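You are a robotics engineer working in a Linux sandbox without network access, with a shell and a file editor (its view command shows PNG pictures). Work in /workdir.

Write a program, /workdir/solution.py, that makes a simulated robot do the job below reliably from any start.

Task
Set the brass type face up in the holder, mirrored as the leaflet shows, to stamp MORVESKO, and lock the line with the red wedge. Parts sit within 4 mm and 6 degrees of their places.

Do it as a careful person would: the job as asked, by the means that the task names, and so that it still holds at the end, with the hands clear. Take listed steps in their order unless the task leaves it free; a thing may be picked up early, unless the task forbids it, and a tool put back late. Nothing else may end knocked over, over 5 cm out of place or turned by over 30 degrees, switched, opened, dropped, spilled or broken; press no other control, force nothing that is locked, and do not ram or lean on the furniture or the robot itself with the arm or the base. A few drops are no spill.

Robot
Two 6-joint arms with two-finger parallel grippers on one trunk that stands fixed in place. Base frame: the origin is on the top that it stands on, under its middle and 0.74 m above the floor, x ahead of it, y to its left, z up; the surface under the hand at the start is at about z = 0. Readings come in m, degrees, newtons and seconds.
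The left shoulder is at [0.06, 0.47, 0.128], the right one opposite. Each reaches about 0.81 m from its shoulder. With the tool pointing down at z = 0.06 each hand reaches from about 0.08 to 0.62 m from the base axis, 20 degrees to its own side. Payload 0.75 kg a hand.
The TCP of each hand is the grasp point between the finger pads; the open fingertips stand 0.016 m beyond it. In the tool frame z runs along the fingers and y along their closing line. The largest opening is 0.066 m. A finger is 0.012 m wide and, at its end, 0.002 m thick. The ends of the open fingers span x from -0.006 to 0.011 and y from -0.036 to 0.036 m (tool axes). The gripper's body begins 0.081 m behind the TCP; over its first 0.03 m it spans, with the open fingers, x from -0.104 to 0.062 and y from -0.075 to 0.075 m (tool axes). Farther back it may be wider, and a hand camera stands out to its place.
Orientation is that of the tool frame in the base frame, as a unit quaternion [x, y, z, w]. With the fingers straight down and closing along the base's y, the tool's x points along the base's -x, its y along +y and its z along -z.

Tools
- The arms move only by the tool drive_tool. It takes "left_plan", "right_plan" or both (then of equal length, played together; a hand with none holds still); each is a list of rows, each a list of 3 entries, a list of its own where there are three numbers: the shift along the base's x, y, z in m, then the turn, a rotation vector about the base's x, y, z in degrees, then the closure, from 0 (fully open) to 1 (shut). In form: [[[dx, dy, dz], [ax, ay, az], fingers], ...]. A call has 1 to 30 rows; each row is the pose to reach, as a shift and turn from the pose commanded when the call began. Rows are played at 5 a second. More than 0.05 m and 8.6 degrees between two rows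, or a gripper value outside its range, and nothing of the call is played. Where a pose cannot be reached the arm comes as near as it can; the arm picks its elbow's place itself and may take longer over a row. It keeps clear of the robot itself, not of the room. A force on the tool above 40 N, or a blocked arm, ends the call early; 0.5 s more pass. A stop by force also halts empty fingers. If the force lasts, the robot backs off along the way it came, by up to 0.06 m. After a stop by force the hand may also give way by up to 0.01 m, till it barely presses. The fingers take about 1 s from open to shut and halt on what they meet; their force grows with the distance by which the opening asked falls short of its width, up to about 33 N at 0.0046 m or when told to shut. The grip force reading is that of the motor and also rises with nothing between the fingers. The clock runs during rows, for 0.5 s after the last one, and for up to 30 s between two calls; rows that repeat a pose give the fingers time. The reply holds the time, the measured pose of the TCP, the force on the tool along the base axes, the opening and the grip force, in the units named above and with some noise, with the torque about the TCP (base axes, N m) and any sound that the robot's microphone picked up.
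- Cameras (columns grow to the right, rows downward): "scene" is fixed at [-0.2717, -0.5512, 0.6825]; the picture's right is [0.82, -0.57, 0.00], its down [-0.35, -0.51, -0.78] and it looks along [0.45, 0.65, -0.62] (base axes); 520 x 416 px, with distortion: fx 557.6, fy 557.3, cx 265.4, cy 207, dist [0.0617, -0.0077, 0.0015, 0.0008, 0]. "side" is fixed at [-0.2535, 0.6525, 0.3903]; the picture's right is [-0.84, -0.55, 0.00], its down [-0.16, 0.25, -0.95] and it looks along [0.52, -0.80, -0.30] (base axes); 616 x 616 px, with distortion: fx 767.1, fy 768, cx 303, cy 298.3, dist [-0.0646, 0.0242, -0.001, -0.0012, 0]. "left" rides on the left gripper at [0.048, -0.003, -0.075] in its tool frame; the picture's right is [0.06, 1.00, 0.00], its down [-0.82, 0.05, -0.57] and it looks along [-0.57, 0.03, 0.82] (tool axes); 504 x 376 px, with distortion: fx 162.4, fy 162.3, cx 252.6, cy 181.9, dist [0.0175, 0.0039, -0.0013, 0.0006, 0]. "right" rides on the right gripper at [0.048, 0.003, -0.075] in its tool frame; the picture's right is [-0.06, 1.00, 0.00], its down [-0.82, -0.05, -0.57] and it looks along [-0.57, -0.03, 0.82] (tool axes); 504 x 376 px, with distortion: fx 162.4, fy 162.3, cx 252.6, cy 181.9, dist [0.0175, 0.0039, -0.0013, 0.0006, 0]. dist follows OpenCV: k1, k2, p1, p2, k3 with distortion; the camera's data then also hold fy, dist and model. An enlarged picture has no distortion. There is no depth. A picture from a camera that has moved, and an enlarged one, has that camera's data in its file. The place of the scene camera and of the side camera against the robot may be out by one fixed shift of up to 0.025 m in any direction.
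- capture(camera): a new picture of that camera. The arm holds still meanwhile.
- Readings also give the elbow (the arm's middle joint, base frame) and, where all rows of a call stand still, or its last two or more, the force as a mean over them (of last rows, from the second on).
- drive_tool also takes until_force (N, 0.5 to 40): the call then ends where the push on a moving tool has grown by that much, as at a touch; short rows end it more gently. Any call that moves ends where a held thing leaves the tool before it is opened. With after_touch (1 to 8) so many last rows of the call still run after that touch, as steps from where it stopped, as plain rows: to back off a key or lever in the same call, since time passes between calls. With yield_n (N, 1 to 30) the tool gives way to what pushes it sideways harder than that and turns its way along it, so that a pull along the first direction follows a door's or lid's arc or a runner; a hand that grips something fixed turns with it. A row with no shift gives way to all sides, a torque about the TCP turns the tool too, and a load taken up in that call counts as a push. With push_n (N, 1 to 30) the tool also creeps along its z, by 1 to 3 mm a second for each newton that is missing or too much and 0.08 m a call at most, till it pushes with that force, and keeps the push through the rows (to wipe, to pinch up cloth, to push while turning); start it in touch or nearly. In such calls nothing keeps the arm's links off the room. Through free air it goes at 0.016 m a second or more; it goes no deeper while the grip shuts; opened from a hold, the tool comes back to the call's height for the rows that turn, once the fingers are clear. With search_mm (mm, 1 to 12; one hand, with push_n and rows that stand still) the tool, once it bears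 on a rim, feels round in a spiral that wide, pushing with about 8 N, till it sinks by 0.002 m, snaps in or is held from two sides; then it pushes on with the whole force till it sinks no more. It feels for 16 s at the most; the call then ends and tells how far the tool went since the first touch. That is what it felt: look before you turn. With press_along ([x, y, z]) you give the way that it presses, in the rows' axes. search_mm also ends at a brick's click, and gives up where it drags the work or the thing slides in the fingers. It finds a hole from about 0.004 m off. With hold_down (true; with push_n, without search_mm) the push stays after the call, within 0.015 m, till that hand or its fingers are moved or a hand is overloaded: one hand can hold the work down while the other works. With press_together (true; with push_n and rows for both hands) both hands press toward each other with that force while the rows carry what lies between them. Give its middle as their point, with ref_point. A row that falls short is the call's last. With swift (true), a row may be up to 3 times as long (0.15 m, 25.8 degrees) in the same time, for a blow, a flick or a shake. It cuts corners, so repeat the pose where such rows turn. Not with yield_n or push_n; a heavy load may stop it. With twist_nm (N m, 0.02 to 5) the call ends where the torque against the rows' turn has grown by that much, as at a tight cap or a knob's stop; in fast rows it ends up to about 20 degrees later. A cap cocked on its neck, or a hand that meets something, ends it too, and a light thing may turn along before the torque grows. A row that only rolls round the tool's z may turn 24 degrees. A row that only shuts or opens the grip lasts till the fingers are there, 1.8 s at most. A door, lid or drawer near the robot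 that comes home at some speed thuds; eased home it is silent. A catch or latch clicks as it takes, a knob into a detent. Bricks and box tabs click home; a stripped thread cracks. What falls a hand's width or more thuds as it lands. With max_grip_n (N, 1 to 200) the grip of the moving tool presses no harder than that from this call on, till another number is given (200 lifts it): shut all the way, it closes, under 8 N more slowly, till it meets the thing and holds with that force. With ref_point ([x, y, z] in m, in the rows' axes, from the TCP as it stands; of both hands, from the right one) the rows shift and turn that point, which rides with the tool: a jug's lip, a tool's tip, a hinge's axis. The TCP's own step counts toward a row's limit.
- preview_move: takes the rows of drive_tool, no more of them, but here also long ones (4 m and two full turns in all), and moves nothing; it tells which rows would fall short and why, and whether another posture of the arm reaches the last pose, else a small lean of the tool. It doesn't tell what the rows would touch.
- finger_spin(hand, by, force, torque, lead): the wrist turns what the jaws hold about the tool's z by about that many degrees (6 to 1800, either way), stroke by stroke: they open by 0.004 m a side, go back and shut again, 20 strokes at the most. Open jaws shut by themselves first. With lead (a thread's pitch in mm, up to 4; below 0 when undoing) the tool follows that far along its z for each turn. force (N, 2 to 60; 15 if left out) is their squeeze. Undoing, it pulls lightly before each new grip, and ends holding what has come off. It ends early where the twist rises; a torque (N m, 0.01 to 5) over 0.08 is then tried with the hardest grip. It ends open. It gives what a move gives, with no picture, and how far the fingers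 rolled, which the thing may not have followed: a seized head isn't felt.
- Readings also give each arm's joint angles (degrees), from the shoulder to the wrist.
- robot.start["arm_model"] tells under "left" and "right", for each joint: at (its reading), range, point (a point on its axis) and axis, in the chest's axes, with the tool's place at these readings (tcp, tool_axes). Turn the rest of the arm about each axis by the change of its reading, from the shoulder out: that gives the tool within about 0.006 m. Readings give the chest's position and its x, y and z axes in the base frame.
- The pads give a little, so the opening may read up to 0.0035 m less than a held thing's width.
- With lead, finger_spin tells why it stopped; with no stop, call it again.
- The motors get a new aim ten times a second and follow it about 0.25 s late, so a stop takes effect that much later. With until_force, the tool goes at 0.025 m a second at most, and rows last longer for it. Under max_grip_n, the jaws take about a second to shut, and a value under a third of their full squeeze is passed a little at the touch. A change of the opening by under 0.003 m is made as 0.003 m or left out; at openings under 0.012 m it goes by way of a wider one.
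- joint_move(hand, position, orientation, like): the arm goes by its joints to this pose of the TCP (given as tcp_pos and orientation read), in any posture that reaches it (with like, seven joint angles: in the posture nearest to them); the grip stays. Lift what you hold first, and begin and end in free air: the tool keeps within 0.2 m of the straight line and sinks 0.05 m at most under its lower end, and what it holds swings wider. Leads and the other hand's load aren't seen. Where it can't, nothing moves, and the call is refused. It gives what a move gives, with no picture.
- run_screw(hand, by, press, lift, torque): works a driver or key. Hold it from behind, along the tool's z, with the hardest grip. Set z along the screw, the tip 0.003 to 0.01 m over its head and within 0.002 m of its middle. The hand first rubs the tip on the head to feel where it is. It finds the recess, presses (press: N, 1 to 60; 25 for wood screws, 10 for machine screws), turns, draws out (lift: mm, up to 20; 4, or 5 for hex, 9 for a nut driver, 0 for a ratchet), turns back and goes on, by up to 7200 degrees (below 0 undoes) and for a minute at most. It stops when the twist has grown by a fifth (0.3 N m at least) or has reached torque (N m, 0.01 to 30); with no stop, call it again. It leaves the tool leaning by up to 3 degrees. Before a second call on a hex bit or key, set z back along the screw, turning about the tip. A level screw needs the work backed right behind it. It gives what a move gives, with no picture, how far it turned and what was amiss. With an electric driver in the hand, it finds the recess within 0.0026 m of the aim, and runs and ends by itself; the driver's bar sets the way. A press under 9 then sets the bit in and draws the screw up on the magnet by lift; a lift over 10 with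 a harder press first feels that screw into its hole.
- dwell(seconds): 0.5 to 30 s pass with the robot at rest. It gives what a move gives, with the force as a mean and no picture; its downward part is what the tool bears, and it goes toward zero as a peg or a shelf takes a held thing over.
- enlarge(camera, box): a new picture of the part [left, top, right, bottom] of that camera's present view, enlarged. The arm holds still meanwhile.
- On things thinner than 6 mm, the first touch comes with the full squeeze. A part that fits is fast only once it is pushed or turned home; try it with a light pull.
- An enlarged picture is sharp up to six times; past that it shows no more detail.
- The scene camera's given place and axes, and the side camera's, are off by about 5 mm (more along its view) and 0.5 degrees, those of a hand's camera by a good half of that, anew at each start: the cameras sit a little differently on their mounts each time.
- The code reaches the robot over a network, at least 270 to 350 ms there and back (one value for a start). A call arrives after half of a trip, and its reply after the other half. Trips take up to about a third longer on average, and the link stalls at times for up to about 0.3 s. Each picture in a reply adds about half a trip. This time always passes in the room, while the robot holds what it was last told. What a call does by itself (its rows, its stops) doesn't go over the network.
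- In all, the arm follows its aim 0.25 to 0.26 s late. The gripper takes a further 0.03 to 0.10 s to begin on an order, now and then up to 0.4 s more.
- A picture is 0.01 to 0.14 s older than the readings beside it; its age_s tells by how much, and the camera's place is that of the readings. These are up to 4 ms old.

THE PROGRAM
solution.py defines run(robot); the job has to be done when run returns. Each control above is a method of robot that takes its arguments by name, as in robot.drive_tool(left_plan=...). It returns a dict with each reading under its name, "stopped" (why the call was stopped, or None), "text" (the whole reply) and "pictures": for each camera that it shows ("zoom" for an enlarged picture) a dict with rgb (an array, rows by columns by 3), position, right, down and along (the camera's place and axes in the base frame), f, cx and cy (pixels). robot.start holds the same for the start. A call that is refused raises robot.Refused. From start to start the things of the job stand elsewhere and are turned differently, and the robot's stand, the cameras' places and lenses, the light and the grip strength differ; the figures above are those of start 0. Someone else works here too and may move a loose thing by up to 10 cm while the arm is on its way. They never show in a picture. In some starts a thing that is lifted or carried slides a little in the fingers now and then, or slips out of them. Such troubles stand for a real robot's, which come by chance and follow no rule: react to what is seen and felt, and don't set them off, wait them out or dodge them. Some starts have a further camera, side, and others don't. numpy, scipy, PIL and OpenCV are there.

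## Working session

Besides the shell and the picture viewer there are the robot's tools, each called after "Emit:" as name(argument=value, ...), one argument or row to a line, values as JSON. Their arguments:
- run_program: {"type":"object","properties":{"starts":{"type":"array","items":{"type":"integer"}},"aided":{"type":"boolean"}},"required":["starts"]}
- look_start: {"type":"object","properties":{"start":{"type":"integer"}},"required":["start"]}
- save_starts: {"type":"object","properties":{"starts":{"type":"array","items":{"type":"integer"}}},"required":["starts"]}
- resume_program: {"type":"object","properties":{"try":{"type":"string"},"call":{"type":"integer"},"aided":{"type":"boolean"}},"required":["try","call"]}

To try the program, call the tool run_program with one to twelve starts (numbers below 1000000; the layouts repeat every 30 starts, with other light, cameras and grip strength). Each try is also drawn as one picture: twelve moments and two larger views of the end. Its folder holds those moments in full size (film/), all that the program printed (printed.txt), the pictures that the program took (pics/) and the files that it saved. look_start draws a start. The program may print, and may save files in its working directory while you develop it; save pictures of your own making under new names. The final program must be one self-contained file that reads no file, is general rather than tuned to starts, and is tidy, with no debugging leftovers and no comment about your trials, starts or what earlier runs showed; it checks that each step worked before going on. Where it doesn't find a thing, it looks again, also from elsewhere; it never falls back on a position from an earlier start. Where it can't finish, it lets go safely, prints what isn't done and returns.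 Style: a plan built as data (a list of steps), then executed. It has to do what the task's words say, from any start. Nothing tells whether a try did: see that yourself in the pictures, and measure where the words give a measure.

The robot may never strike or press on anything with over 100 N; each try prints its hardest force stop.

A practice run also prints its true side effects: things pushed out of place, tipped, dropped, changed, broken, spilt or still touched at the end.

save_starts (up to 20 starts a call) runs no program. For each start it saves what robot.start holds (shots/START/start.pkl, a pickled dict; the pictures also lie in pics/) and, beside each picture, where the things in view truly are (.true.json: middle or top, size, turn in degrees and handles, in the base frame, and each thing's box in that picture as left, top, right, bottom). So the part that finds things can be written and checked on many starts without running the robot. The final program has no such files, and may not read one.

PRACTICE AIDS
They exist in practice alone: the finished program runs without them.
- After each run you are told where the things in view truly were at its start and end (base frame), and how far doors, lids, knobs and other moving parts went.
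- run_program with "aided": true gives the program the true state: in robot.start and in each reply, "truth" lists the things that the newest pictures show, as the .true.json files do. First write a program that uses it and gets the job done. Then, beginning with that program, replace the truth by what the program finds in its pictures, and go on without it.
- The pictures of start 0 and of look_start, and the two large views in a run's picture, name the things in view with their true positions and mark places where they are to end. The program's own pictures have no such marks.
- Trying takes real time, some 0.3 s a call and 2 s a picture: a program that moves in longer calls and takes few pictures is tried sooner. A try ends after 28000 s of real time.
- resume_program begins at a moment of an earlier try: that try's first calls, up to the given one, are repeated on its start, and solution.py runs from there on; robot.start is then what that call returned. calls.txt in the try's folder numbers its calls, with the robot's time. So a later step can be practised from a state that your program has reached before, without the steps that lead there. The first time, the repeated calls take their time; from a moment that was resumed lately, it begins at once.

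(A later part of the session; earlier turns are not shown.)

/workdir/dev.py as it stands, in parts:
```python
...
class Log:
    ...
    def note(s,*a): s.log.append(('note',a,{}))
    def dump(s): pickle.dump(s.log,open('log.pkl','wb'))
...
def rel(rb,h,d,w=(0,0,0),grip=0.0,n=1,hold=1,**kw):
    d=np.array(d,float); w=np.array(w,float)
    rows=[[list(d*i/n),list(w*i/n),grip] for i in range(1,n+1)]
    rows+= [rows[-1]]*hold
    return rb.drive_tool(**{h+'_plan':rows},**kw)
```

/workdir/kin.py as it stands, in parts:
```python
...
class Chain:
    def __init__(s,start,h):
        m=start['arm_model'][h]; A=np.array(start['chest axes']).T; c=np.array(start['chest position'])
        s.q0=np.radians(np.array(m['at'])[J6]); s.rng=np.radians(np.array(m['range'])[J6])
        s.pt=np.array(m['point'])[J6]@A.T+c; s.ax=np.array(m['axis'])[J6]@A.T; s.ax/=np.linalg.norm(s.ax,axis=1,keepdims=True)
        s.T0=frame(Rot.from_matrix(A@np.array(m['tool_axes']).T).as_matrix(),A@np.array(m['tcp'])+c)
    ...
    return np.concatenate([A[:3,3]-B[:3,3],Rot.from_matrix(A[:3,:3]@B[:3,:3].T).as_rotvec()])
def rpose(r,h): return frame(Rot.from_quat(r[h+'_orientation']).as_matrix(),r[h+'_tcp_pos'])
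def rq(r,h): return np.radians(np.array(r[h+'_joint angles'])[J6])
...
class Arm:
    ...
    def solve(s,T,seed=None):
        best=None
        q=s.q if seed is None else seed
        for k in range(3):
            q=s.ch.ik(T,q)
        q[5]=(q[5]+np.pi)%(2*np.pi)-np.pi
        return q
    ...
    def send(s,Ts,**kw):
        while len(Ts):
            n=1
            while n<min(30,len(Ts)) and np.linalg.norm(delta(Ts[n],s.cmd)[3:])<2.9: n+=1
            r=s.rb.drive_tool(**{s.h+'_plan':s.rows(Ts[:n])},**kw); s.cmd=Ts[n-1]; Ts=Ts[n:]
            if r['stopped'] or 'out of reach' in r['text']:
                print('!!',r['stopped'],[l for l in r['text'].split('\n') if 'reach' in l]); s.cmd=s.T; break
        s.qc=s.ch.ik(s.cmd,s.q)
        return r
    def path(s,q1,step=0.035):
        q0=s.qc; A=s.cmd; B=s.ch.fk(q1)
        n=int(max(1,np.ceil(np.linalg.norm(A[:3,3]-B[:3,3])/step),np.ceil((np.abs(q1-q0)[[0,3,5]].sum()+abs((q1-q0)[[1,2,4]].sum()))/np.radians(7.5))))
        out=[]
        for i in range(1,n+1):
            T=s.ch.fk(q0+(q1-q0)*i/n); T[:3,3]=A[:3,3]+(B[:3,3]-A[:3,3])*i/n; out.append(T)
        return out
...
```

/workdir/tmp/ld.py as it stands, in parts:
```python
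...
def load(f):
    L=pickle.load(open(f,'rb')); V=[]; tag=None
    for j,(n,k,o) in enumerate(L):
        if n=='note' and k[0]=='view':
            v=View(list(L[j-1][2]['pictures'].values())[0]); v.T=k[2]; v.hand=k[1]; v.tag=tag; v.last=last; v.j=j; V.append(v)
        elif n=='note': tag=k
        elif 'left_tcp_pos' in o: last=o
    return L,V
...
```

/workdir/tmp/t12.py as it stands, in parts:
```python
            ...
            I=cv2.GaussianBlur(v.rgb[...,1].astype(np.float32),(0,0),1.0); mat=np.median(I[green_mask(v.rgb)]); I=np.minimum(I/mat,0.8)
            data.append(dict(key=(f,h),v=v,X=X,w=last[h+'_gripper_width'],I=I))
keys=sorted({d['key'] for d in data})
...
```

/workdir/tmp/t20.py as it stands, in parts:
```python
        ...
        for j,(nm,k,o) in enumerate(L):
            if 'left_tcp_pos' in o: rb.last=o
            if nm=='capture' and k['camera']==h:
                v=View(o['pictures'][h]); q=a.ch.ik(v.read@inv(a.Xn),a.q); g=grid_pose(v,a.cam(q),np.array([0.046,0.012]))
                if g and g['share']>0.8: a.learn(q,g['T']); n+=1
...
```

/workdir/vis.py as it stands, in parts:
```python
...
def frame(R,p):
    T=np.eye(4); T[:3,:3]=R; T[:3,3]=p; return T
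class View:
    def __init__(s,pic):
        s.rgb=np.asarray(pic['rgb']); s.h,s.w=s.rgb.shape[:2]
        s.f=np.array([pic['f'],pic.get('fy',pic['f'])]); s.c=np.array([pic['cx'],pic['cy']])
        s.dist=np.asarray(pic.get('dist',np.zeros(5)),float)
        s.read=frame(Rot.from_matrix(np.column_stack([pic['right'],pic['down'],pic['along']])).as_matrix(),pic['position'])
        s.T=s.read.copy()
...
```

View /workdir/tmp/a.png

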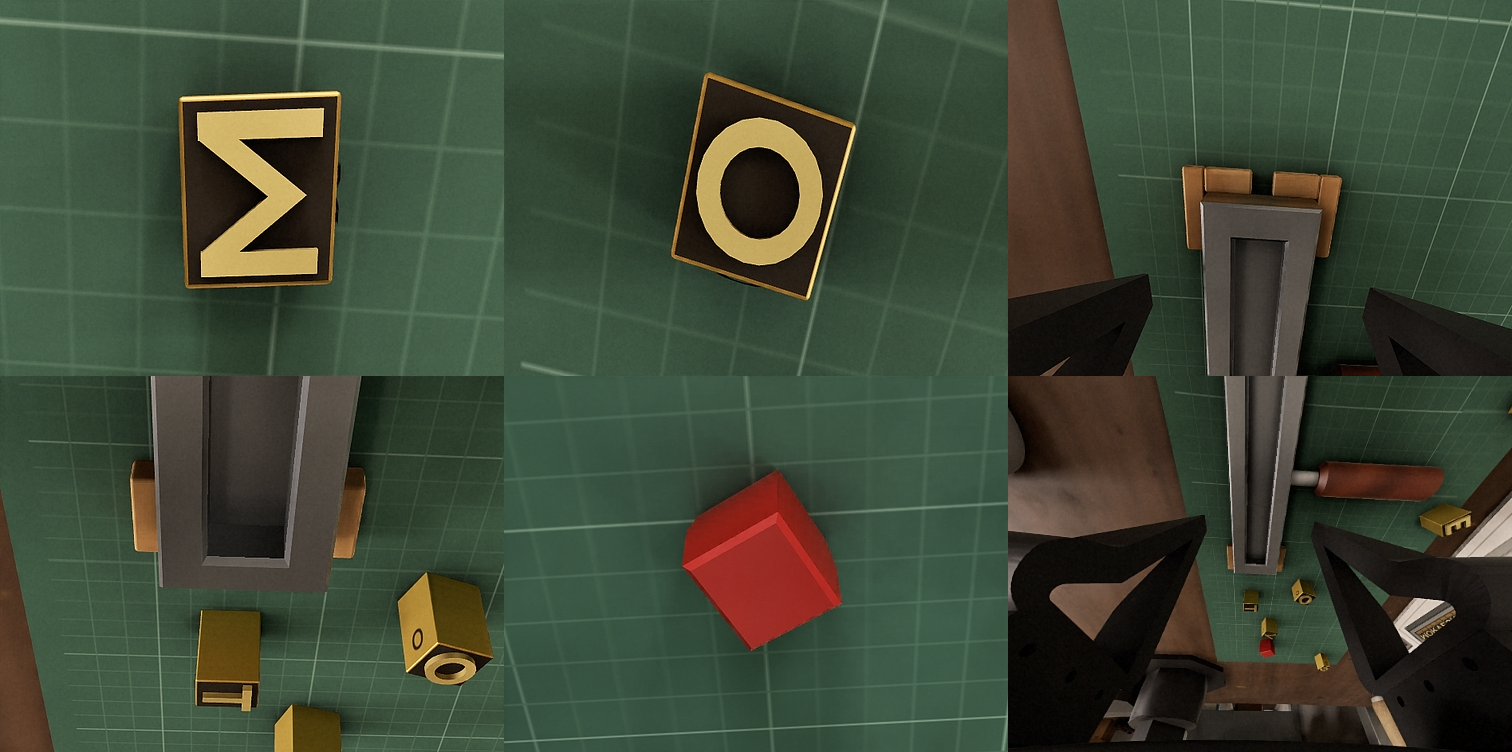

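```bash
mkdir -p /workdir/src && cd /workdir/src && cat > 10_geometry.py <<'EOF'
"""Set brass type in its holder and lock the line with the wedge.

Lengths are in metres. The world frame is tied to the ruling of the cutting mat, which every
hand-camera picture measures; each arm is calibrated against it while it works.
"""
from dataclasses import dataclass, field, replace
from itertools import product

import cv2
import numpy as np
from numpy.linalg import inv, norm
from scipy import ndimage
from scipy.optimize import least_squares
from scipy.spatial.transform import Rotation

LINE = "MORVESKO"
WEDGE = "wedge"
MM = 0.001
DEG = np.pi / 180

MAT_Z = 12 * MM
RULING = 10 * MM
BOLD_RULING = 50 * MM


class Trouble(Exception):
    """A step did not work."""


# ---------------------------------------------------------------------------- geometry

def unit(vector):
    return vector / norm(vector, axis=-1, keepdims=True)


def turn(rotvec):
    return Rotation.from_rotvec(rotvec).as_matrix()


def pose(rotation=np.eye(3), position=(0, 0, 0)):
    rotation = np.asarray(rotation)
    out = np.zeros(rotation.shape[:-2] + (4, 4))
    out[..., :3, :3], out[..., :3, 3], out[..., 3, 3] = rotation, position, 1
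    return out


def shift(x=0.0, y=0.0, z=0.0):
    return pose(position=(x, y, z))


def spin(x=0.0, y=0.0, z=0.0):
    return pose(turn((x, y, z)))


def carry(frame, points):
    """Points given in a frame, expressed in that frame's parent."""
    return np.asarray(points) @ frame[:3, :3].T + frame[:3, 3]


def difference(a, b):
    """Shift and rotation vector that lead from pose b to pose a."""
    rotation = Rotation.from_matrix(a[..., :3, :3] @ np.swapaxes(b[..., :3, :3], -1, -2))
    return np.concatenate([a[..., :3, 3] - b[..., :3, 3], rotation.as_rotvec()], -1)


def nudged(frame, step):
    """The frame shifted by step[:3] and turned about its own origin by step[3:]."""
    return pose(turn(step[3:]) @ frame[:3, :3], frame[:3, 3] + step[:3])


def heading(vector):
    return np.arctan2(vector[1], vector[0])


def hand_down(x, y, z, yaw=0.0, lean=0.0):
    """Fingertip pose; at yaw 0 the camera is on the -x side, and lean > 0 lowers its side."""
    return shift(x, y, z) @ spin(z=yaw) @ spin(y=np.pi - lean)


EOF
cat > 20_camera.py <<'EOF'
# ---------------------------------------------------------------------------- pictures

class View:
    """A picture with its lens; frame is the best known pose of the camera."""

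    def __init__(self, picture):
        self.rgb = np.asarray(picture["rgb"])
        self.size = np.array(self.rgb.shape[1::-1])
        self.focal = np.array([picture["f"], picture.get("fy", picture["f"])])
        self.centre = np.array([picture["cx"], picture["cy"]])
        self.dist = np.asarray(picture.get("dist", np.zeros(5)), float)
        axes = np.column_stack([picture["right"], picture["down"], picture["along"]])
        self.as_read = pose(Rotation.from_matrix(axes).as_matrix(), picture["position"])
        self.frame = self.as_read

    def _distort(self, flat):
        if not self.dist.any():
            return flat
        k1, k2, p1, p2, k3 = self.dist
        x, y = flat[..., 0], flat[..., 1]
        r = x * x + y * y
        gain = 1 + r * (k1 + r * (k2 + r * k3))
        return np.stack([x * gain + 2 * p1 * x * y + p2 * (r + 2 * x * x),
                         y * gain + p1 * (r + 2 * y * y) + 2 * p2 * x * y], -1)

    def rays(self, pixels):
        """Lines of sight in the camera's axes."""
        seen = (np.asarray(pixels, float) - self.centre) / self.focal
        flat = seen.copy()
        for _ in range(8):
            flat += 0.9 * (seen - self._distort(flat))
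        return np.concatenate([flat, np.ones(flat.shape[:-1] + (1,))], -1)

    def project(self, points):
        local = (np.asarray(points) - self.frame[:3, 3]) @ self.frame[:3, :3]
        flat = local[..., :2] / np.maximum(local[..., 2:], 1e-3)
        return self._distort(flat) * self.focal + self.centre

    def at_height(self, pixels, z):
        rays = self.rays(pixels) @ self.frame[:3, :3].T
        eye = self.frame[:3, 3]
        return eye + rays * (z - eye[2]) / np.minimum(rays[..., 2:], -1e-3)

    def inside(self, pixels, border=2):
        return np.all((pixels >= border) & (pixels < self.size - border), axis=-1)

    def scale(self, point):
        """Pixels per metre at that point."""
        return self.focal[0] / max((point - self.frame[:3, 3]) @ self.frame[:3, 2], 0.02)


def sample(image, pixels):
    return ndimage.map_coordinates(image, [pixels[..., 1], pixels[..., 0]], order=1, mode="nearest")


def mat_mask(rgb):
    r, g, b = cv2.split(cv2.GaussianBlur(rgb.astype(np.float32), (0, 0), 1.0) + 3)
    return (g > 1.13 * r) & (g > 1.02 * b) & (g > 22) & (b > 0.6 * g)


def edge_normals(view, points, directions):
    """Pixels of points on an edge, and the normals on the left of the edge's direction."""
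    pixels = view.project(points)
    along = unit(view.project(points + directions * 1e-4) - pixels)
    return pixels, np.stack([along[:, 1], -along[:, 0]], 1)


def find_edges(image, pixels, normals, reach):
    """Where the image rises most steeply along each normal, and how steeply."""
    steps = np.arange(-reach - 1, reach + 1.01, 0.5)
    profile = sample(image, pixels[:, None] + normals[:, None] * steps[:, None])
    rise, steps = profile[:, 2:] - profile[:, :-2], steps[1:-1]
    k = np.clip(np.argmax(rise * np.exp(-0.5 * (steps / reach) ** 2), 1), 1, len(steps) - 2)
    before, peak, after = (rise[np.arange(len(k)), k + i] for i in (-1, 0, 1))
    fraction = np.clip(0.5 * (before - after) / np.minimum(before - 2 * peak + after, -1e-9), -1, 1)
    return pixels + normals * (steps[k] + 0.5 * fraction)[:, None], peak


# ---------------------------------------------------------------------------- the mat's ruling

def ruling_pixels(view):
    """Points on thin bright lines of the mat: cell, subpixel place, tangent and strength."""
    sigma = 1.1
    on_mat = cv2.erode(mat_mask(view.rgb).astype(np.uint8), np.ones((5, 5), np.uint8), borderValue=0) > 0
    image = np.log(view.rgb.astype(np.float32).mean(2) + 8)
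    smooth, dx, dy, dxx, dyy, dxy = (ndimage.gaussian_filter(image, sigma, order=order)
                                     for order in (0, (0, 1), (1, 0), (0, 2), (2, 0), (1, 1)))
    a, b = ndimage.gaussian_filter(dxx - dyy, 1.5), ndimage.gaussian_filter(2 * dxy, 1.5)
    angle = 0.5 * np.arctan2(-b, -a)
    nx, ny = np.cos(angle), np.sin(angle)
    curvature = dxx * nx * nx + 2 * dxy * nx * ny + dyy * ny * ny
    offset = -(dx * nx + dy * ny) / np.minimum(curvature, -1e-9)
    strength = np.hypot(a, b) * sigma ** 2
    ridge = on_mat & (np.abs(offset) < 0.6) & (curvature < 0) & (strength > 0.0025)
    cells = np.argwhere(ridge)[:, ::-1]
    normals = np.stack([nx[ridge], ny[ridge]], -1)
    pixels = cells + offset[ridge, None] * normals
    drops = [sample(smooth, pixels) - sample(smooth, pixels + side * 2.3 * sigma * normals) for side in (1, -1)]
    even = np.minimum(*drops) > 0.25 * np.maximum(*drops)
    return cells[even], pixels[even], normals[even, ::-1] * (-1, 1), strength[ridge][even]


def ruling_rotation(view, cells, rays, tangents, strength):
    """Camera rotation that lays straight strokes along x or y, and the axis of each point's stroke."""
    rotation = view.frame[:3, :3]
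    planes, world = unit(np.cross(rays, tangents)) @ rotation.T, rays @ rotation.T
    misfit = np.abs(planes[:, :2]) / np.sqrt(np.maximum(1 - world[:, :2] ** 2, 0.05))
    usable = (misfit.min(1) < 0.35) & (world[:, 2] < -0.4)
    strokes, runs_along = [], np.full(len(rays), -1)
    for axis in (0, 1):
        members = np.flatnonzero(usable & (misfit.argmin(1) == axis))
        canvas = np.zeros(view.rgb.shape[:2], np.uint8)
        canvas[cells[members, 1], cells[members, 0]] = 1
        labels = cv2.connectedComponents(cv2.dilate(canvas, np.ones((2, 2), np.uint8)))[1]
        labels = labels[cells[members, 1], cells[members, 0]]
        for label in np.flatnonzero(np.bincount(labels, minlength=1) >= 7):
            stroke = members[labels == label]
            values, vectors = np.linalg.eigh(rays[stroke].T @ rays[stroke])
            if np.sqrt(max(values[0], 0) / len(stroke)) * view.focal[0] < 0.6:
                runs_along[stroke] = axis
                weight = min(len(stroke), 50) ** 2 * min(strength[stroke].mean() / 0.008, 1.5)
                strokes.append((vectors[:, 0], vectors[:, 1], axis, weight))
    if len(strokes) < 12:
        return None, runs_along
    planes, directions, axes, weights = map(np.array, zip(*strokes))
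    each = np.arange(len(axes)), axes
    for tolerance in (0.15, 0.1, 0.06, 0.04, 0.025, 0.015, 0.012, 0.012):
        world = planes @ rotation.T
        lever = np.maximum(np.abs((directions @ rotation.T)[each]), 0.3)
        error, slope = world[each] / lever, np.cross(world, np.eye(3)[axes]) / lever[:, None]
        weighted = slope.T * weights / (1 + (error / tolerance) ** 2) ** 2
        rotation = turn(-np.linalg.solve(weighted @ slope + np.eye(3), weighted @ error)) @ rotation
    return rotation, runs_along


def ruling_pose(view):
    """Camera pose against a crossing of two bold lines, and how clearly those stand out; or None."""
    cells, pixels, tangents, strength = ruling_pixels(view)
    if len(pixels) < 150:
        return None
    rays = unit(view.rays(pixels))
    rotation, runs_along = ruling_rotation(view, cells, rays, view.rays(pixels + tangents), strength)
    if rotation is None or min(np.sum(runs_along == 0), np.sum(runs_along == 1)) < 40:
        return None
    kept = runs_along >= 0
    rays, across, strength = rays[kept], 1 - runs_along[kept], strength[kept]
    each, trust = (np.arange(len(rays)), across), np.minimum(strength / 0.01, 1.5)

    world = rays @ rotation.T
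    heights = (view.frame[2, 3] - MAT_Z) * np.exp(np.arange(-0.16, 0.16, 0.002))
    spread = (world[:, :2] / -world[:, 2:])[each]
    waves = np.exp(2j * np.pi * heights[:, None] * spread / RULING) * trust * world[:, 2] ** 4
    sums = np.stack([waves[:, across == axis].sum(1) for axis in (0, 1)], 1)
    best = np.argmax(np.abs(sums).sum(1))
    eye = np.append(-np.angle(sums[best]) / (2 * np.pi) * RULING, MAT_Z + heights[best])

    for tolerance in np.array([2, 2, 1.5, 1, 0.7, 0.5, 0.4, 0.3, 0.3]) * MM:
        world, height = rays @ rotation.T, eye[2] - MAT_Z
        reach = height * world / -world[:, 2:]
        place = (eye + reach)[each]
        gradient = np.eye(3)[across]
        gradient[:, 2] = reach[each] / height
        blur = np.maximum(norm(reach, axis=1) * norm(gradient, axis=1) / 0.13, 0.8)
        slope = np.hstack([np.cross(reach, gradient), gradient]) / blur[:, None]
        error = (place - np.round(place / RULING) * RULING) / blur
        weighted = slope.T * trust / (1 + (error / tolerance) ** 2) ** 2
        step = -np.linalg.solve(weighted @ slope + 1e-7 * np.eye(6), weighted @ error)
        rotation, eye = turn(step[:3]) @ rotation, eye + step[3:]
    fitting = np.abs(error) < 0.5 * MM
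    if trust[fitting].sum() < 0.8 * trust.sum():
        return None

    line, clarity = np.round(place / RULING).astype(int) % 5, []
    for axis in (0, 1):
        groups = [strength[fitting & (across == axis) & (line == k)] for k in range(5)]
        boldness = np.array([group.sum() / (len(group) + 10) for group in groups])
        eye[axis] -= boldness.argmax() * RULING
        clarity.append(boldness.max() / max(np.sort(boldness)[-2], 1e-6))
    return pose(rotation, eye), min(clarity)


EOF
cat > 30_arm.py <<'EOF'
# ---------------------------------------------------------------------------- the arms

TCP_TO_TIP = shift(3 * MM, 0, 16 * MM)
FULL_OPENING = 66 * MM


class Chain:
    """Closed-form kinematics of an arm, in the joint angles and TCP poses that the robot reads."""

    def __init__(self, start, name):
        model, used = start["arm_model"][name], [0, 1, 3, 4, 5, 6]
        points = np.array(model["point"])[used] + start["chest position"]
        tcp = np.array(model["tcp"]) + start["chest position"]
        self.shoulder, upper = points[1], points[2] - points[1]
        self.lengths = norm([upper, points[4] - points[2], tcp - points[4]], axis=1)
        self.bend = np.arccos(unit(upper)[2]) * np.sign(upper[0]) - model["at"][1] * DEG
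        self.sense = np.sign(model["axis"][0][2])
        self.low, self.high = np.array(model["range"])[used].T * DEG + [[3 * DEG], [-3 * DEG]]

    def forward(self, q):
        q = np.asarray(q)
        swing, pitch = self.sense * q[..., 0], q[..., 1]
        upper = Rotation.from_euler("ZY", np.stack([swing, pitch + self.bend], -1))
        fore = Rotation.from_euler("ZY", np.stack([swing, pitch + q[..., 2]], -1))
        tool = fore * Rotation.from_euler("ZYZ", q[..., 3:] * (self.sense, 1, self.sense))
        links = sum(link.apply((0, 0, length)) for link, length in zip((upper, fore, tool), self.lengths))
        return pose(tool.as_matrix(), self.shoulder + links)

    def wrist(self, tcp):
        return tcp[..., :3, 3] - self.lengths[2] * tcp[..., :3, 2]

    def inverse(self, tcp):
        a, b, _ = self.lengths
        x, y, z = np.moveaxis(self.wrist(tcp) - self.shoulder, -1, 0)
        knee = np.arccos(np.clip((x * x + y * y + z * z - a * a - b * b) / (2 * a * b), -1, 1))
        upper = np.arctan2(np.hypot(x, y), z) - np.arctan2(b * np.sin(knee), a + b * np.cos(knee))
        swing = np.arctan2(y, x)
        fore = Rotation.from_euler("ZY", np.stack([swing, upper + knee], -1)).as_matrix()
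        m = np.swapaxes(fore, -1, -2) @ tcp[..., :3, :3]
        return np.stack([self.sense * swing, upper - self.bend, knee + self.bend,
                         self.sense * np.arctan2(m[..., 1, 2], m[..., 0, 2]),
                         np.arccos(np.clip(m[..., 2, 2], -1, 1)),
                         self.sense * np.arctan2(m[..., 2, 1], -m[..., 2, 0])], -1)


class Halted(Trouble):
    """The robot ended a move by itself."""


class Hand:
    """An arm with its gripper and camera. Poses are true poses of the fingertips' middle."""

    ERROR_SPREAD = np.repeat([0.05, 8 * MM, 2 * MM, 0.005], [6, 3, 3, 3])
    SIGHTING_SPREAD = np.repeat([0.4 * MM, 0.002], 3)
    SMALLEST_STEP = np.array([0.02, 0.05, 0.05, 0.12, 0.12, 0.15]) * DEG

    def __init__(self, robot, name, ruling):
        self.robot, self.name, self.ruling = robot, name, ruling
        self.chain = Chain(robot.start, name)
        self.side = np.sign(self.chain.shoulder[1])
        self.reading = robot.start
        self.mount_as_read = inv(self.tcp_as_read) @ View(robot.start["pictures"][name]).as_read
        self.mount = self.mount_as_read.copy()
        self.errors = np.zeros(15)
        self.sightings = []
        self.lag = np.array([[-0.15, -1.6, -0.8, -0.1, -0.2, -0.1], [0.15, 0.1, 0.1, 0.1, 0.2, 0.1]]) * DEG
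        self.aim = self.joints
        self.closure = 0.0

    # ---- where the hand is

    @property
    def tcp_as_read(self):
        rotation = Rotation.from_quat(self.reading[self.name + "_orientation"])
        return pose(rotation.as_matrix(), self.reading[self.name + "_tcp_pos"])

    @property
    def joints(self):
        return self.chain.inverse(self.tcp_as_read)

    @property
    def opening(self):
        return self.reading[self.name + "_gripper_width"]

    @property
    def tip(self):
        return self.tip_at(self.joints)

    @property
    def eye(self):
        """The camera's pose in the fingertip frame."""
        return inv(TCP_TO_TIP) @ self.mount

    def _camera_mount(self, errors):
        return self.mount @ pose(turn(errors[12:]), errors[9:12])

    def camera_at(self, q, errors=None):
        errors = self.errors if errors is None else errors
        return shift(*errors[6:9]) @ self.chain.forward(q + errors[:6]) @ self._camera_mount(errors)

    def tip_at(self, q):
        return self.camera_at(q) @ inv(self.eye)

    def joints_for(self, tip):
        tcp = shift(*-self.errors[6:9]) @ tip @ self.eye @ inv(self._camera_mount(self.errors))
        return self.chain.inverse(tcp) - self.errors[:6]

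    def slack(self, tip):
        """Least distance of any joint from its limit; negative where the pose is out of reach."""
        q = self.joints_for(tip)
        return np.minimum(q - self.chain.low, self.chain.high - q).min(-1)

    # ---- calibration

    def learn(self, q, camera):
        """Refit joint offsets, base shift and camera mount to all sightings, the newest most."""
        self.sightings.append((q, camera))
        joints, cameras = map(np.array, zip(*self.sightings))
        weights = np.ones((len(joints), 1)) / self.SIGHTING_SPREAD
        weights[-1] *= 4

        def misfit(errors):
            misses = difference(self.camera_at(joints, errors), cameras) * weights
            return np.append(misses, errors / self.ERROR_SPREAD)

        self.errors = least_squares(misfit, self.errors, x_scale=self.ERROR_SPREAD, max_nfev=5).x

    def _view(self, picture):
        view = View(picture)
        view.joints = self.chain.inverse(view.as_read @ inv(self.mount_as_read))
        view.frame = self.camera_at(view.joints)
        view.tip = view.frame @ inv(self.eye)
        return view

    def look(self):
        """A wide picture; where it shows the mat, it also improves the calibration."""
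        view = self._view(self.robot.capture(camera=self.name)["pictures"][self.name])
        camera = self.ruling.locate(view, inv(self.eye), known=len(self.sightings) >= 4)
        if camera is not None:
            self.learn(view.joints, camera)
            view.frame, view.tip = camera, camera @ inv(self.eye)
        view.measured = camera is not None
        return view

    def zoom(self, wide, point, radius):
        """An enlarged picture around a point; wide is a picture taken from the same pose."""
        half = np.clip(radius * wide.scale(point), wide.size[1] / 12, wide.size[1] / 2) * wide.size / wide.size[1]
        middle = np.clip(wide.project(point), half, wide.size - half)
        box = [int(round(value)) for value in (*(middle - half), *(middle + half))]
        return self._view(self.robot.enlarge(camera=self.name, box=box)["pictures"]["zoom"])

    # ---- motion

    def take_stand(self, q):
        """Go to these joint angles through free air; afterwards the commanded pose is known exactly."""
        tcp = self.chain.forward(q)
        self.reading = self.robot.joint_move(hand=self.name, position=tcp[:3, 3].tolist(),
                                             orientation=Rotation.from_matrix(tcp[:3, :3]).as_quat().tolist())
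        self.aim = self.joints if self.reading["stopped"] else np.array(q)

    def _rows(self, aims):
        steps = difference(self.chain.forward(aims), self.chain.forward(self.aim))
        return [[step[:3].tolist(), (step[3:] / DEG).tolist(), self.closure] for step in steps]

    def find_swing_limit(self):
        """Ask how far the arm may swing toward the trunk."""
        free, blocked = 55 * DEG, 95 * DEG
        for _ in range(8):
            trial = np.array([(free + blocked) / 2, 0.45, 1.35, 0, np.pi - 1.8, 0])
            rows = self._rows(np.array([np.append(55 * DEG, trial[1:]), trial]))
            reply = self.robot.preview_move(**{self.name + "_plan": rows})
            free, blocked = (free, trial[0]) if "fall short" in reply["text"] else (trial[0], blocked)
        self.chain.high[0] = free - 0.75 * DEG

    def play(self, aims, **options):
        """Drive through these commanded joint angles, one row each."""
        aims = np.array(aims)
        while len(aims):
            turned = np.abs(aims - self.aim).sum(1) < 170 * DEG
            count = min(30, len(aims) if turned.all() else max(1, np.argmin(turned)))
            self.reading = self.robot.drive_tool(**{self.name + "_plan": self._rows(aims[:count])}, **options)
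            if self.reading["stopped"] or "out of reach" in self.reading["text"]:
                self.aim = self.joints
                raise Halted(self.reading["stopped"] or "a pose was out of reach")
            self.aim, aims = aims[count - 1], aims[count:]

    def way(self, start, goal, pace):
        """Joint angles along a straight line of the wrist, with the tool's height changing evenly."""
        ends = self.chain.forward([start, goal])
        wrists = self.chain.wrist(ends)
        step = difference(ends[1], ends[0])
        twist = abs((goal - start)[[0, 3, 5]] @ (1, 0, -1)) + abs((goal - start)[[1, 2, 4]].sum())
        count = int(max(1, np.ceil(norm(step[:3]) / pace), np.ceil(max(twist, norm(step[3:])) / (5 * DEG))))
        share = np.linspace(0, 1, count + 1)[1:, None]
        poses = self.chain.forward(start + (goal - start) * share)
        poses[:, :3, 3] += wrists[0] + (wrists[1] - wrists[0]) * share - self.chain.wrist(poses)
        poses[:, 2, 3] = ends[0, 2, 3] + step[2] * share[:, 0]
        return self.chain.inverse(poses)

    def move(self, tip, pace=30 * MM, free=True):
        """Go straight to a pose, leading each joint by its friction; free moves refine that lead."""
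        start, goal = self.joints, self.joints_for(tip)
        way = self.way(start, goal, pace)
        steps = np.diff(np.vstack([start, way]), axis=0)
        sense = np.sign(steps) * (np.abs(steps) * len(way) > self.SMALLEST_STEP)
        aims = way + self.lag.mean(0) + sense * np.diff(self.lag, axis=0) / 2
        self.play([*aims, aims[-1]])
        if free:
            reached = self.joints
            for joint in np.flatnonzero(sense[-1]):
                side = int(sense[-1, joint] > 0)
                self.lag[side, joint] += 0.8 * ((self.aim - reached)[joint] - self.lag[side, joint])

    def settle(self, tip, tolerance=(0.7 * MM,) * 3, tries=6):
        """Repeat the move till the fingertips are within tolerance along the world's axes."""
        for _ in range(tries):
            self.move(tip, pace=15 * MM)
            miss = difference(self.tip, tip)
            if np.all(np.abs(miss[:3]) < tolerance) and norm(miss[3:]) < 0.8 * DEG:
                break
        return miss

    def set_opening(self, opening, **options):
        self.closure = float(np.clip(1 - opening / FULL_OPENING, 0, 1))
        self.play([self.aim] * 2, **options)


class Ruling:
    """Ties camera poses that are known only up to a bold square of the mat to one world frame."""

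    def __init__(self):
        self.origin = None

    def locate(self, view, to_tip, known):
        """The camera's true pose, or None; known says that the predicted pose is good to a few mm."""
        found = ruling_pose(view)
        if found is None:
            return None
        camera, clarity = found
        offset = (view.frame @ to_tip - camera @ to_tip)[:2, 3]
        if self.origin is None and clarity > 1.3:
            self.origin = offset
        if self.origin is None or not (known or clarity > 1.3):
            return None
        period = RULING if known else BOLD_RULING
        camera[:2, 3] += self.origin + np.round((offset - self.origin) / period) * period
        miss = difference(camera @ to_tip, view.frame @ to_tip)
        limits = (4 * MM, 2 * DEG) if known else (25 * MM, 12 * DEG)
        return camera if norm(miss[:3]) < limits[0] and norm(miss[3:]) < limits[1] else None


def finger_outline(opening):
    """Points and directions on the open fingers' outline as the hand camera sees it."""
    points, directions = [], []
    for side in (-1, 1):
        outer, inner = np.array([4.88, 0, -0.1]) * MM, np.array([-4.88, 0, 0.1]) * MM
        back = outer + np.array([0, 2.46, 0]) * MM
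        edges = ((back + np.array([2.64, 8.33, -16]) * MM, back, 16), (outer, inner, 10),
                 (inner, inner + np.array([-5.45, 1.47, -16]) * MM, 14))
        for a, b, count in edges:
            a, b = ((end + (0, opening / 2, 0)) * (1, side, 1) for end in (a, b)[::side])
            points += [a + (b - a) * share for share in np.linspace(0.12, 0.88, count)]
            directions += [unit(a - b)] * count
    return np.array(points), np.array(directions)


def sight_fingers(hand):
    """Correct the camera's place on the gripper by the open fingertips seen against the mat."""
    wide = hand.look()
    view = hand.zoom(wide, carry(wide.tip, (0, 0, -3 * MM)), 40 * MM)
    view.frame, on_mat = hand.eye, mat_mask(view.rgb)
    if on_mat.mean() < 0.3:
        return False
    image = cv2.GaussianBlur(view.rgb[..., 1].astype(np.float32), (0, 0), 1.0)
    image = np.minimum(image / np.median(image[on_mat]), 0.8)
    points, directions = finger_outline(hand.opening)
    _, normals = edge_normals(view, points, directions)
    trials = np.array(list(product(np.arange(-7, 8) * MM, repeat=3)))
    pixels = view.project(points - trials[:, None])
    offset = trials[np.argmax((sample(image, pixels + 4 * normals) - sample(image, pixels - 4 * normals)).sum(1))]
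    for reach in (6, 4, 3, 2):
        pixels, normals = edge_normals(view, points - offset, directions)
        edges, rise = find_edges(image, pixels, normals, reach)
        clear = rise > 0.04
        if clear.mean() < 0.6:
            return False
        fit = least_squares(lambda mm: ((view.project(points - mm * MM) - edges) * normals).sum(1)[clear],
                            offset / MM, loss="cauchy", f_scale=0.5)
        offset = fit.x * MM
    if np.mean(np.abs(fit.fun) < 1.0) < 0.7:
        return False
    hand.mount = shift(*offset) @ hand.mount
    hand.learn(*hand.sightings.pop())
    return True


EOF
cd /workdir && cat > build.sh <<'EOF'
#!/bin/sh
cat /workdir/src/*.py > /workdir/core.py
EOF
chmod +x build.sh && ./build.sh && python - <<'EOF'
import pickle
from core import *
np.set_printoptions(precision=3,suppress=True,linewidth=200)
L=pickle.load(open('runs/008_start4/log.pkl','rb'))
class R: start=L[0][2]
for h in ('left','right'):
    H=Hand(R,h,Ruling()); print(H.chain.bend/DEG,H.chain.lengths,H.chain.low/DEG,H.chain.high/DEG)
    for n,k,o in L[:14]:
        if 'left_tcp_pos' in o:
            H.reading=o; print(H.joints/DEG-np.array(o[h+'_joint angles'])[[0,1,3,4,5,6]], np.abs(H.chain.forward(H.joints)-H.tcp_as_read).max().round(8), np.abs(H.joints_for(H.tip)-H.joints).max().round(8))
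print(hand_down(0,0,0,0,0.5))
EOF
```

```text
11.214859218459738 [0.306 0.3   0.2  ] [-172. -101.    5. -172. -102. -172.] [172.  67. 175. 172. 123. 172.]
[ 0.007 -0.048  0.1    0.013 -0.057  0.08 ] 0.0 0.0
[-0.079 -0.087 -0.031 -0.052 -0.058  0.007] 0.0 0.0
[-0.136  0.012 -0.053  0.004 -0.035 -0.051] 0.0 0.0
[-0.062 -0.035  0.038  0.083 -0.072  0.004] 0.0 0.0
[ 0.072  0.047 -0.083 -0.086  0.053  0.067] 0.0 0.0
[-0.101 -0.105  0.017  0.211 -0.04  -0.104] 0.0 0.0
[-0.088 -0.003 -0.007  0.211 -0.118 -0.091] 0.0 0.0
[ 0.006  0.008 -0.009  0.019  0.027  0.021] 0.0 0.0
[ 0.006  0.008 -0.009  0.019  0.027  0.021] 0.0 0.0
[ 0.039  0.086 -0.096 -0.058  0.082  0.152] 0.0 0.0
11.216967405965452 [0.306 0.3   0.2  ] [-172. -101.    5. -172. -102. -172.] [172.  67. 175. 172. 123. 172.]
[ 0.017  0.055 -0.055 -0.082  0.022  0.069] 0.0 0.0
[ 0.017  0.055 -0.055 -0.082 -0.078  0.069] 0.0 0.0
[-0.005 -0.085  0.041 -0.008 -0.13  -0.003] 0.0 0.0
[-0.113 -0.073  0.06   0.049 -0.062  0.002] 0.0 0.0
[-0.132 -0.126  0.037  0.049  0.013 -0.017] 0.0 0.0
[-0.029 -0.069 -0.012  0.049  0.006 -0.013] 0.0 0.0
[-0.029 -0.069 -0.012  0.049  0.006 -0.013] 0.0 0.0
[ 0.014 -0.063  0.057 -0.108 -0.068  0.031] 0.0 0.0
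[ 0.014 -0.063  0.057 -0.108 -0.068  0.031] 0.0 0.0
[-0.098 -0.112  0.073 -0.011 -0.093 -0.083] 0.0 0.0
[[-0.878  0.     0.479  0.   ]
 [ 0.     1.     0.     0.   ]
 [-0.479  0.    -0.878  0.   ]
 [ 0.     0.     0.     1.   ]]
```

```bash
cd /workdir && python - <<'EOF'
import re
s=open('src/30_arm.py').read()
s=s.replace("""[[3 * DEG], [-3 * DEG]]
""","""[[3 * DEG], [-3 * DEG]]
        self.low[2] = self.bend + 30 * DEG
""")
s=s.replace("""        aims = np.array(aims)
        while""","""        aims = np.array(aims)
        aims[:, 0] = np.minimum(aims[:, 0], self.chain.high[0] + 0.25 * DEG)
        while""")
open('src/30_arm.py','w').write(s)
EOF
./build.sh; cat > solution.py <<'EOF'
import sys; sys.path.insert(0,'/workdir')
from dev import Log
from core import *
np.set_printoptions(precision=2,suppress=True,linewidth=200)
W=dict(M=19,O=17.2,R=14.9,V=16.1,E=13.2,S=14,K=15.5)
def run(robot):
    rb=Log(robot)
    tr={t['name']:t for t in robot.start['truth']}
    bx,by,_=tr['foil type board']['centre']
    ruling=Ruling(); ruling.origin=np.array([0.046,0.012])
    H={h:Hand(rb,h,ruling) for h in ('left','right')}
    def look(h,tag,pt=None,rad=0.03):
        v=h.look(); rb.note('view',h.name,v.frame,tag,v.measured)
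        if pt is not None:
            z=h.zoom(v,pt,rad); rb.note('view',h.name,z.frame,tag,None)
        return v
    def travel(h,T,z=0.085):
        t=h.tip
        if t[2,3]<z-0.005: h.move(shift(z=z-t[2,3])@t)
        h.move(shift(z=max(0,z-T[2,3]))@T)
    def park(h): travel(h,hand_down(0.25,h.side*0.36,0.2))
    def pick(h,x,y,yaw,top):
        c=[hand_down(x,y,top-0.008,yaw+k*np.pi) for k in (0,1)]
        T=max(c,key=lambda T:min(h.slack(T),h.chain.high[5]-abs(h.joints_for(T)[5]))-0.01*abs(h.joints_for(T)[5]))
        travel(h,T); h.set_opening(0.028); h.move(shift(z=0.035)@T); look(h,'pre',np.array([x,y,top]))
        m=h.settle(shift(z=0.015)@T); h.move(T); m2=difference(h.tip,T)
        h.set_opening(0); w=h.opening; t=h.tip
        print('pick',h.name,m[:3]/MM,m2[:3]/MM,difference(t,T)[:3]/MM,w,h.reading[h.name+'_gripper_force'])
        return t,T
    try:
        for h in H.values(): h.take_stand(h.joints_for(hand_down(0.25,h.side*0.36,0.2))); h.find_swing_limit(); print(h.chain.high[0]/DEG)
        for h in H.values():
            for y,yaw in ((0.25,0),(0.22,-90),(0.12,-90),(0.15,40)):
                h.move(hand_down(bx-0.02,by+h.side*y,0.1,h.side*yaw*DEG)); look(h,'cal')
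            h.move(hand_down(bx-0.02,by+h.side*0.22,0.08,-h.side*np.pi/2)); print('fingers',sight_fingers(h),h.eye[:3,3]/MM); park(h)
        types=[t for t in robot.start['truth'] if t['name']=='brass type']
        items=[(LINE[i],t) for i,t in enumerate(types)]+[('w',tr['locking wedge'])]
        end=by-0.0743; sx=bx-0.0548; last=None
        for ch,t in items:
            w=W.get(ch,20)*MM; x,y,_=t['centre']; yaw=t['yaw']*DEG; ht=0.021 if ch!='w' else 0.0205
            h=H['left' if y>0 else 'right']; ty=end+w/2
            if last and last is not h: park(last)
            g,T=pick(h,x,y,yaw,MAT_Z+ht); P=shift(x,y,MAT_Z)@spin(z=yaw); rel=inv(P)@T; rel[:3,3]=(inv(P)@g)[:3,3]; rel[1,3]=0
            if np.hypot(sx-0.06,ty-h.side*0.47)>0.55:
                sp=(bx+0.005,by+0.04); Q=shift(*sp,MAT_Z)@spin(z=-np.pi/2)@rel
                travel(h,Q); h.settle(shift(z=0.01)@Q); h.move(shift(z=-0.002)@Q,free=False); P=h.tip@inv(rel); h.set_opening(0.028); park(h)
                h=H['left' if h.name=='right' else 'right']
                x,y=P[:2,3]; g,T=pick(h,x,y,-np.pi/2,MAT_Z+ht); P=shift(x,y,MAT_Z)@spin(z=-np.pi/2); rel=inv(P)@T; rel[:3,3]=(inv(P)@g)[:3,3]; rel[1,3]=0
            last=h
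            gap=0.004 if ch!='w' else 0.0007
            Q=shift(sx,ty+gap,0.026)@spin(z=-np.pi/2)@rel
            travel(h,Q); h.move(shift(z=0.035)@Q); v=look(h,'held '+ch,h.tip[:3,3])
            m=h.settle(shift(z=0.014)@Q,(0.4*MM,1*MM,1*MM)); 
            f=lambda tag,T: print('  ',tag,difference(h.tip,T)[:3]/MM,h.reading[h.name+'_force'],h.opening)
            f('hover',shift(z=0.014)@Q)
            h.move(shift(z=0.002)@Q,pace=0.006,free=False); f('in',shift(z=0.002)@Q)
            if ch!='w':
                h.move(shift(y=-gap-0.002,z=0.002)@Q,pace=0.003,free=False); f('slid',shift(y=-gap,z=0.002)@Q)
            h.move(shift(y=-gap-0.001,z=-0.003)@Q,pace=0.003,free=False); f('down',shift(y=-gap)@Q)
            h.set_opening(0.028); f('open',shift(y=-gap)@Q)
            h.move(shift(z=0.04)@Q); look(h,'set '+ch,np.array([sx,ty,0.045]))
            print('  truth',[(t['centre'],t['yaw'],t['tilt']) for t in rb.log[-2][2]['truth'] if abs(t['centre'][0]-sx)<0.01 and abs(t['centre'][1]-ty)<0.009],round(ty,4))
            end+=w
        h.set_opening(0); Q=hand_down(sx,ty+0.001,0.0465,heading(-h.tip[:3,0])); h.settle(shift(z=0.012)@Q)
        for z in (0.004,0,-0.004,-0.008,-0.012,-0.016,-0.02):
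            h.move(shift(z=z)@Q,free=False); print('press',z,difference(h.tip,Q)[:3]/MM,h.reading[h.name+'_force'],[l for l in h.reading['text'].split('\n') if 'sound' in l or 'click' in l],[k for k in h.reading if 'sound' in k])
        h.move(shift(z=0.04)@Q); look(h,'pressed',np.array([sx,ty,0.045])); park(h)
    finally:
        rb.dump()
EOF
```

```text
(no output)
```

Emit:
run_program(
  starts=[4],
  aided=true,
)

```text
start 4: the program crashed; ended at 568 s after 375 calls; force stops 0; side effects: type wedge is still touched; picture: runs/010_start4/film.png
truly, at the start (base frame, m): brass type middle [0.211, 0.257, 0.024], turned -175.0 degrees; brass type middle [0.356, 0.232, 0.024], turned 177.0 degrees; brass type middle [0.366, 0.113, 0.024], turned 130.0 degrees; brass type middle [0.246, -0.227, 0.024], turned -109.0 degrees; brass type middle [0.377, -0.054, 0.024], turned 131.0 degrees; brass type middle [0.353, -0.331, 0.024], turned 158.0 degrees; brass type middle [0.383, 0.021, 0.024], turned -79.0 degrees; brass type middle [0.279, -0.149, 0.024], turned -112.0 degrees; locking wedge middle [0.248, -0.287, 0.022], turned -151.0 degrees; spare type middle [0.218, -0.168, 0.024], turned -90.0 degrees; foil type holder middle [0.274, -0.028, 0.024], turned -90.0 degrees; spare type middle [0.288, 0.216, 0.024], turned -90.0 degrees; foil type board middle [0.276, -0.028, 0.01], turned -90.0 degrees; foil type leaflet middle [0.538, -0.13, 0.133], turned -88.0 degrees; spare type middle [0.218, 0.164, 0.024], turned -90.0 degrees
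truly, at the end (base frame, m): brass type middle [0.221, -0.093, 0.036], turned -90.0 degrees; brass type middle [0.221, -0.075, 0.036], turned -90.0 degrees; brass type middle [0.221, -0.059, 0.036], turned -90.0 degrees; brass type middle [0.221, -0.043, 0.036], turned -90.0 degrees; brass type middle [0.221, -0.029, 0.036], turned -90.0 degrees; brass type middle [0.221, -0.015, 0.036], turned -90.0 degrees; brass type middle [0.221, 0.0, 0.036], turned -90.0 degrees; brass type middle [0.221, 0.016, 0.036], turned -90.0 degrees; locking wedge middle [0.221, 0.036, 0.034], turned -90.0 degrees; foil type holder middle [0.273, -0.028, 0.024], turned -90.0 degrees; foil type board middle [0.276, -0.028, 0.01], turned -90.0 degrees; spare type middle [0.218, 0.164, 0.024], turned -90.0 degrees; spare type middle [0.288, 0.216, 0.024], turned -90.0 degrees; spare type middle [0.218, -0.168, 0.024], turned -90.0 degrees; foil type leaflet middle [0.538, -0.13, 0.133], turned -88.0 degrees
22  0.8  -0.13] [1.5, -0.7, 1.5] 0.017
   in [ 0.5  -0.85 -0.24] [0.6, -1.5, 2.9] 0.017
   slid [ 1.14 -0.05 -3.69] [-3.7, 11.4, -0.3] 0.017
   down [ 0.89 -0.07 -2.32] [3.9, -9.9, -1.5] 0.017
   open [ 0.88  0.03 -2.12] [-1.9, 3.1, -0.3] 0.028
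  truth [([0.221, 0.0, 0.036], -90.0, 0)] -0.0001
pick right [0.5  0.85 0.09] [ 0.03 -0.05  0.04] [-0.05 -0.45 -0.36] 0.0173 19.3
   hover [-0.11  0.   -0.16] [0.1, 0.9, 2.6] 0.0173
   in [ 0.94 -0.13 -0.28] [0.3, 1.0, 2.0] 0.0173
   slid [ 0.61 -0.28 -3.39] [5.2, 16.1, -0.5] 0.0173
   down [ 0.68 -0.07 -1.59] [2.3, 9.0, 7.3] 0.0173
   open [-0.57 -0.59 -3.07] [1.6, 4.0, 3.8] 0.028
  truth [([0.22, 0.017, 0.036], -90.0, 0)] 0.0162
pick right [ 0.36 -0.31 -0.18] [0.44 0.92 0.36] [ 0.23  0.52 -0.23] 0.017 19.4
   hover [ 0.16  0.28 -0.86] [3.0, 9.7, -0.6] 0.017
   in [ 0.23 -0.95 -1.25] [-0.3, -0.5, 3.0] 0.017
   down [ 0.06 -0.1  -1.94] [2.9, 8.3, 1.2] 0.017
   open [ 0.17 -1.43 -3.15] [2.4, 8.4, 2.8] 0.0283
  truth [([0.22, 0.034, 0.034], -90.0, 0)] 0.0348
press 0.004 [ 0.   -0.87  4.25] [0.4, 0.7, 2.4] [] []
press 0 [ 0.14 -0.45 -0.35] [-1.6, -1.0, 1.8] [] []
press -0.004 [ 0.15 -0.26 -1.92] [2.1, 3.6, 10.1] [] []
press -0.008 [ 0.31  0.21 -1.93] [-0.8, -3.5, 11.5] [] []
press -0.012 [ 0.49  0.98 -1.73] [1.3, 2.4, 17.1] [] []
press -0.016 [ 0.64  1.15 -1.74] [-1.2, -1.7, 19.3] [] []
press -0.02 [ 0.75  1.3  -1.72] [-2.3, -6.4, 23.1] [] []
Traceback (most recent call last):
  File "solution.py", line 67, in run
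    h.move(shift(z=0.04)@Q); look(h,'pressed',np.array([sx,ty,0.045])); park(h)
    ~~~~~~^^^^^^^^^^^^^^^^^
  File "/workdir/core.py", line 469, in move
    self.play([*aims, aims[-1]])
    ~~~~~~~~~^^^^^^^^^^^^^^^^^^^
  File "/workdir/core.py", line 443, in play
    self.reading = self.robot.drive_tool(**{self.name + "_plan": self._rows(aims[:count])}, **options)
                   ~~~~~~~~~~~~~~~~~~~~~^^^^^^^^^^^^^^^^^^^^^^^^^^^^^^^^^^^^^^^^^^^^^^^^^^^^^^^^^^^^^^
  File "/workdir/dev.py", line 10, in g
    out=f(**kw); s.log.append((name,kw,out))
Refused: row 1 steps farther than a row can; nothing moved
```

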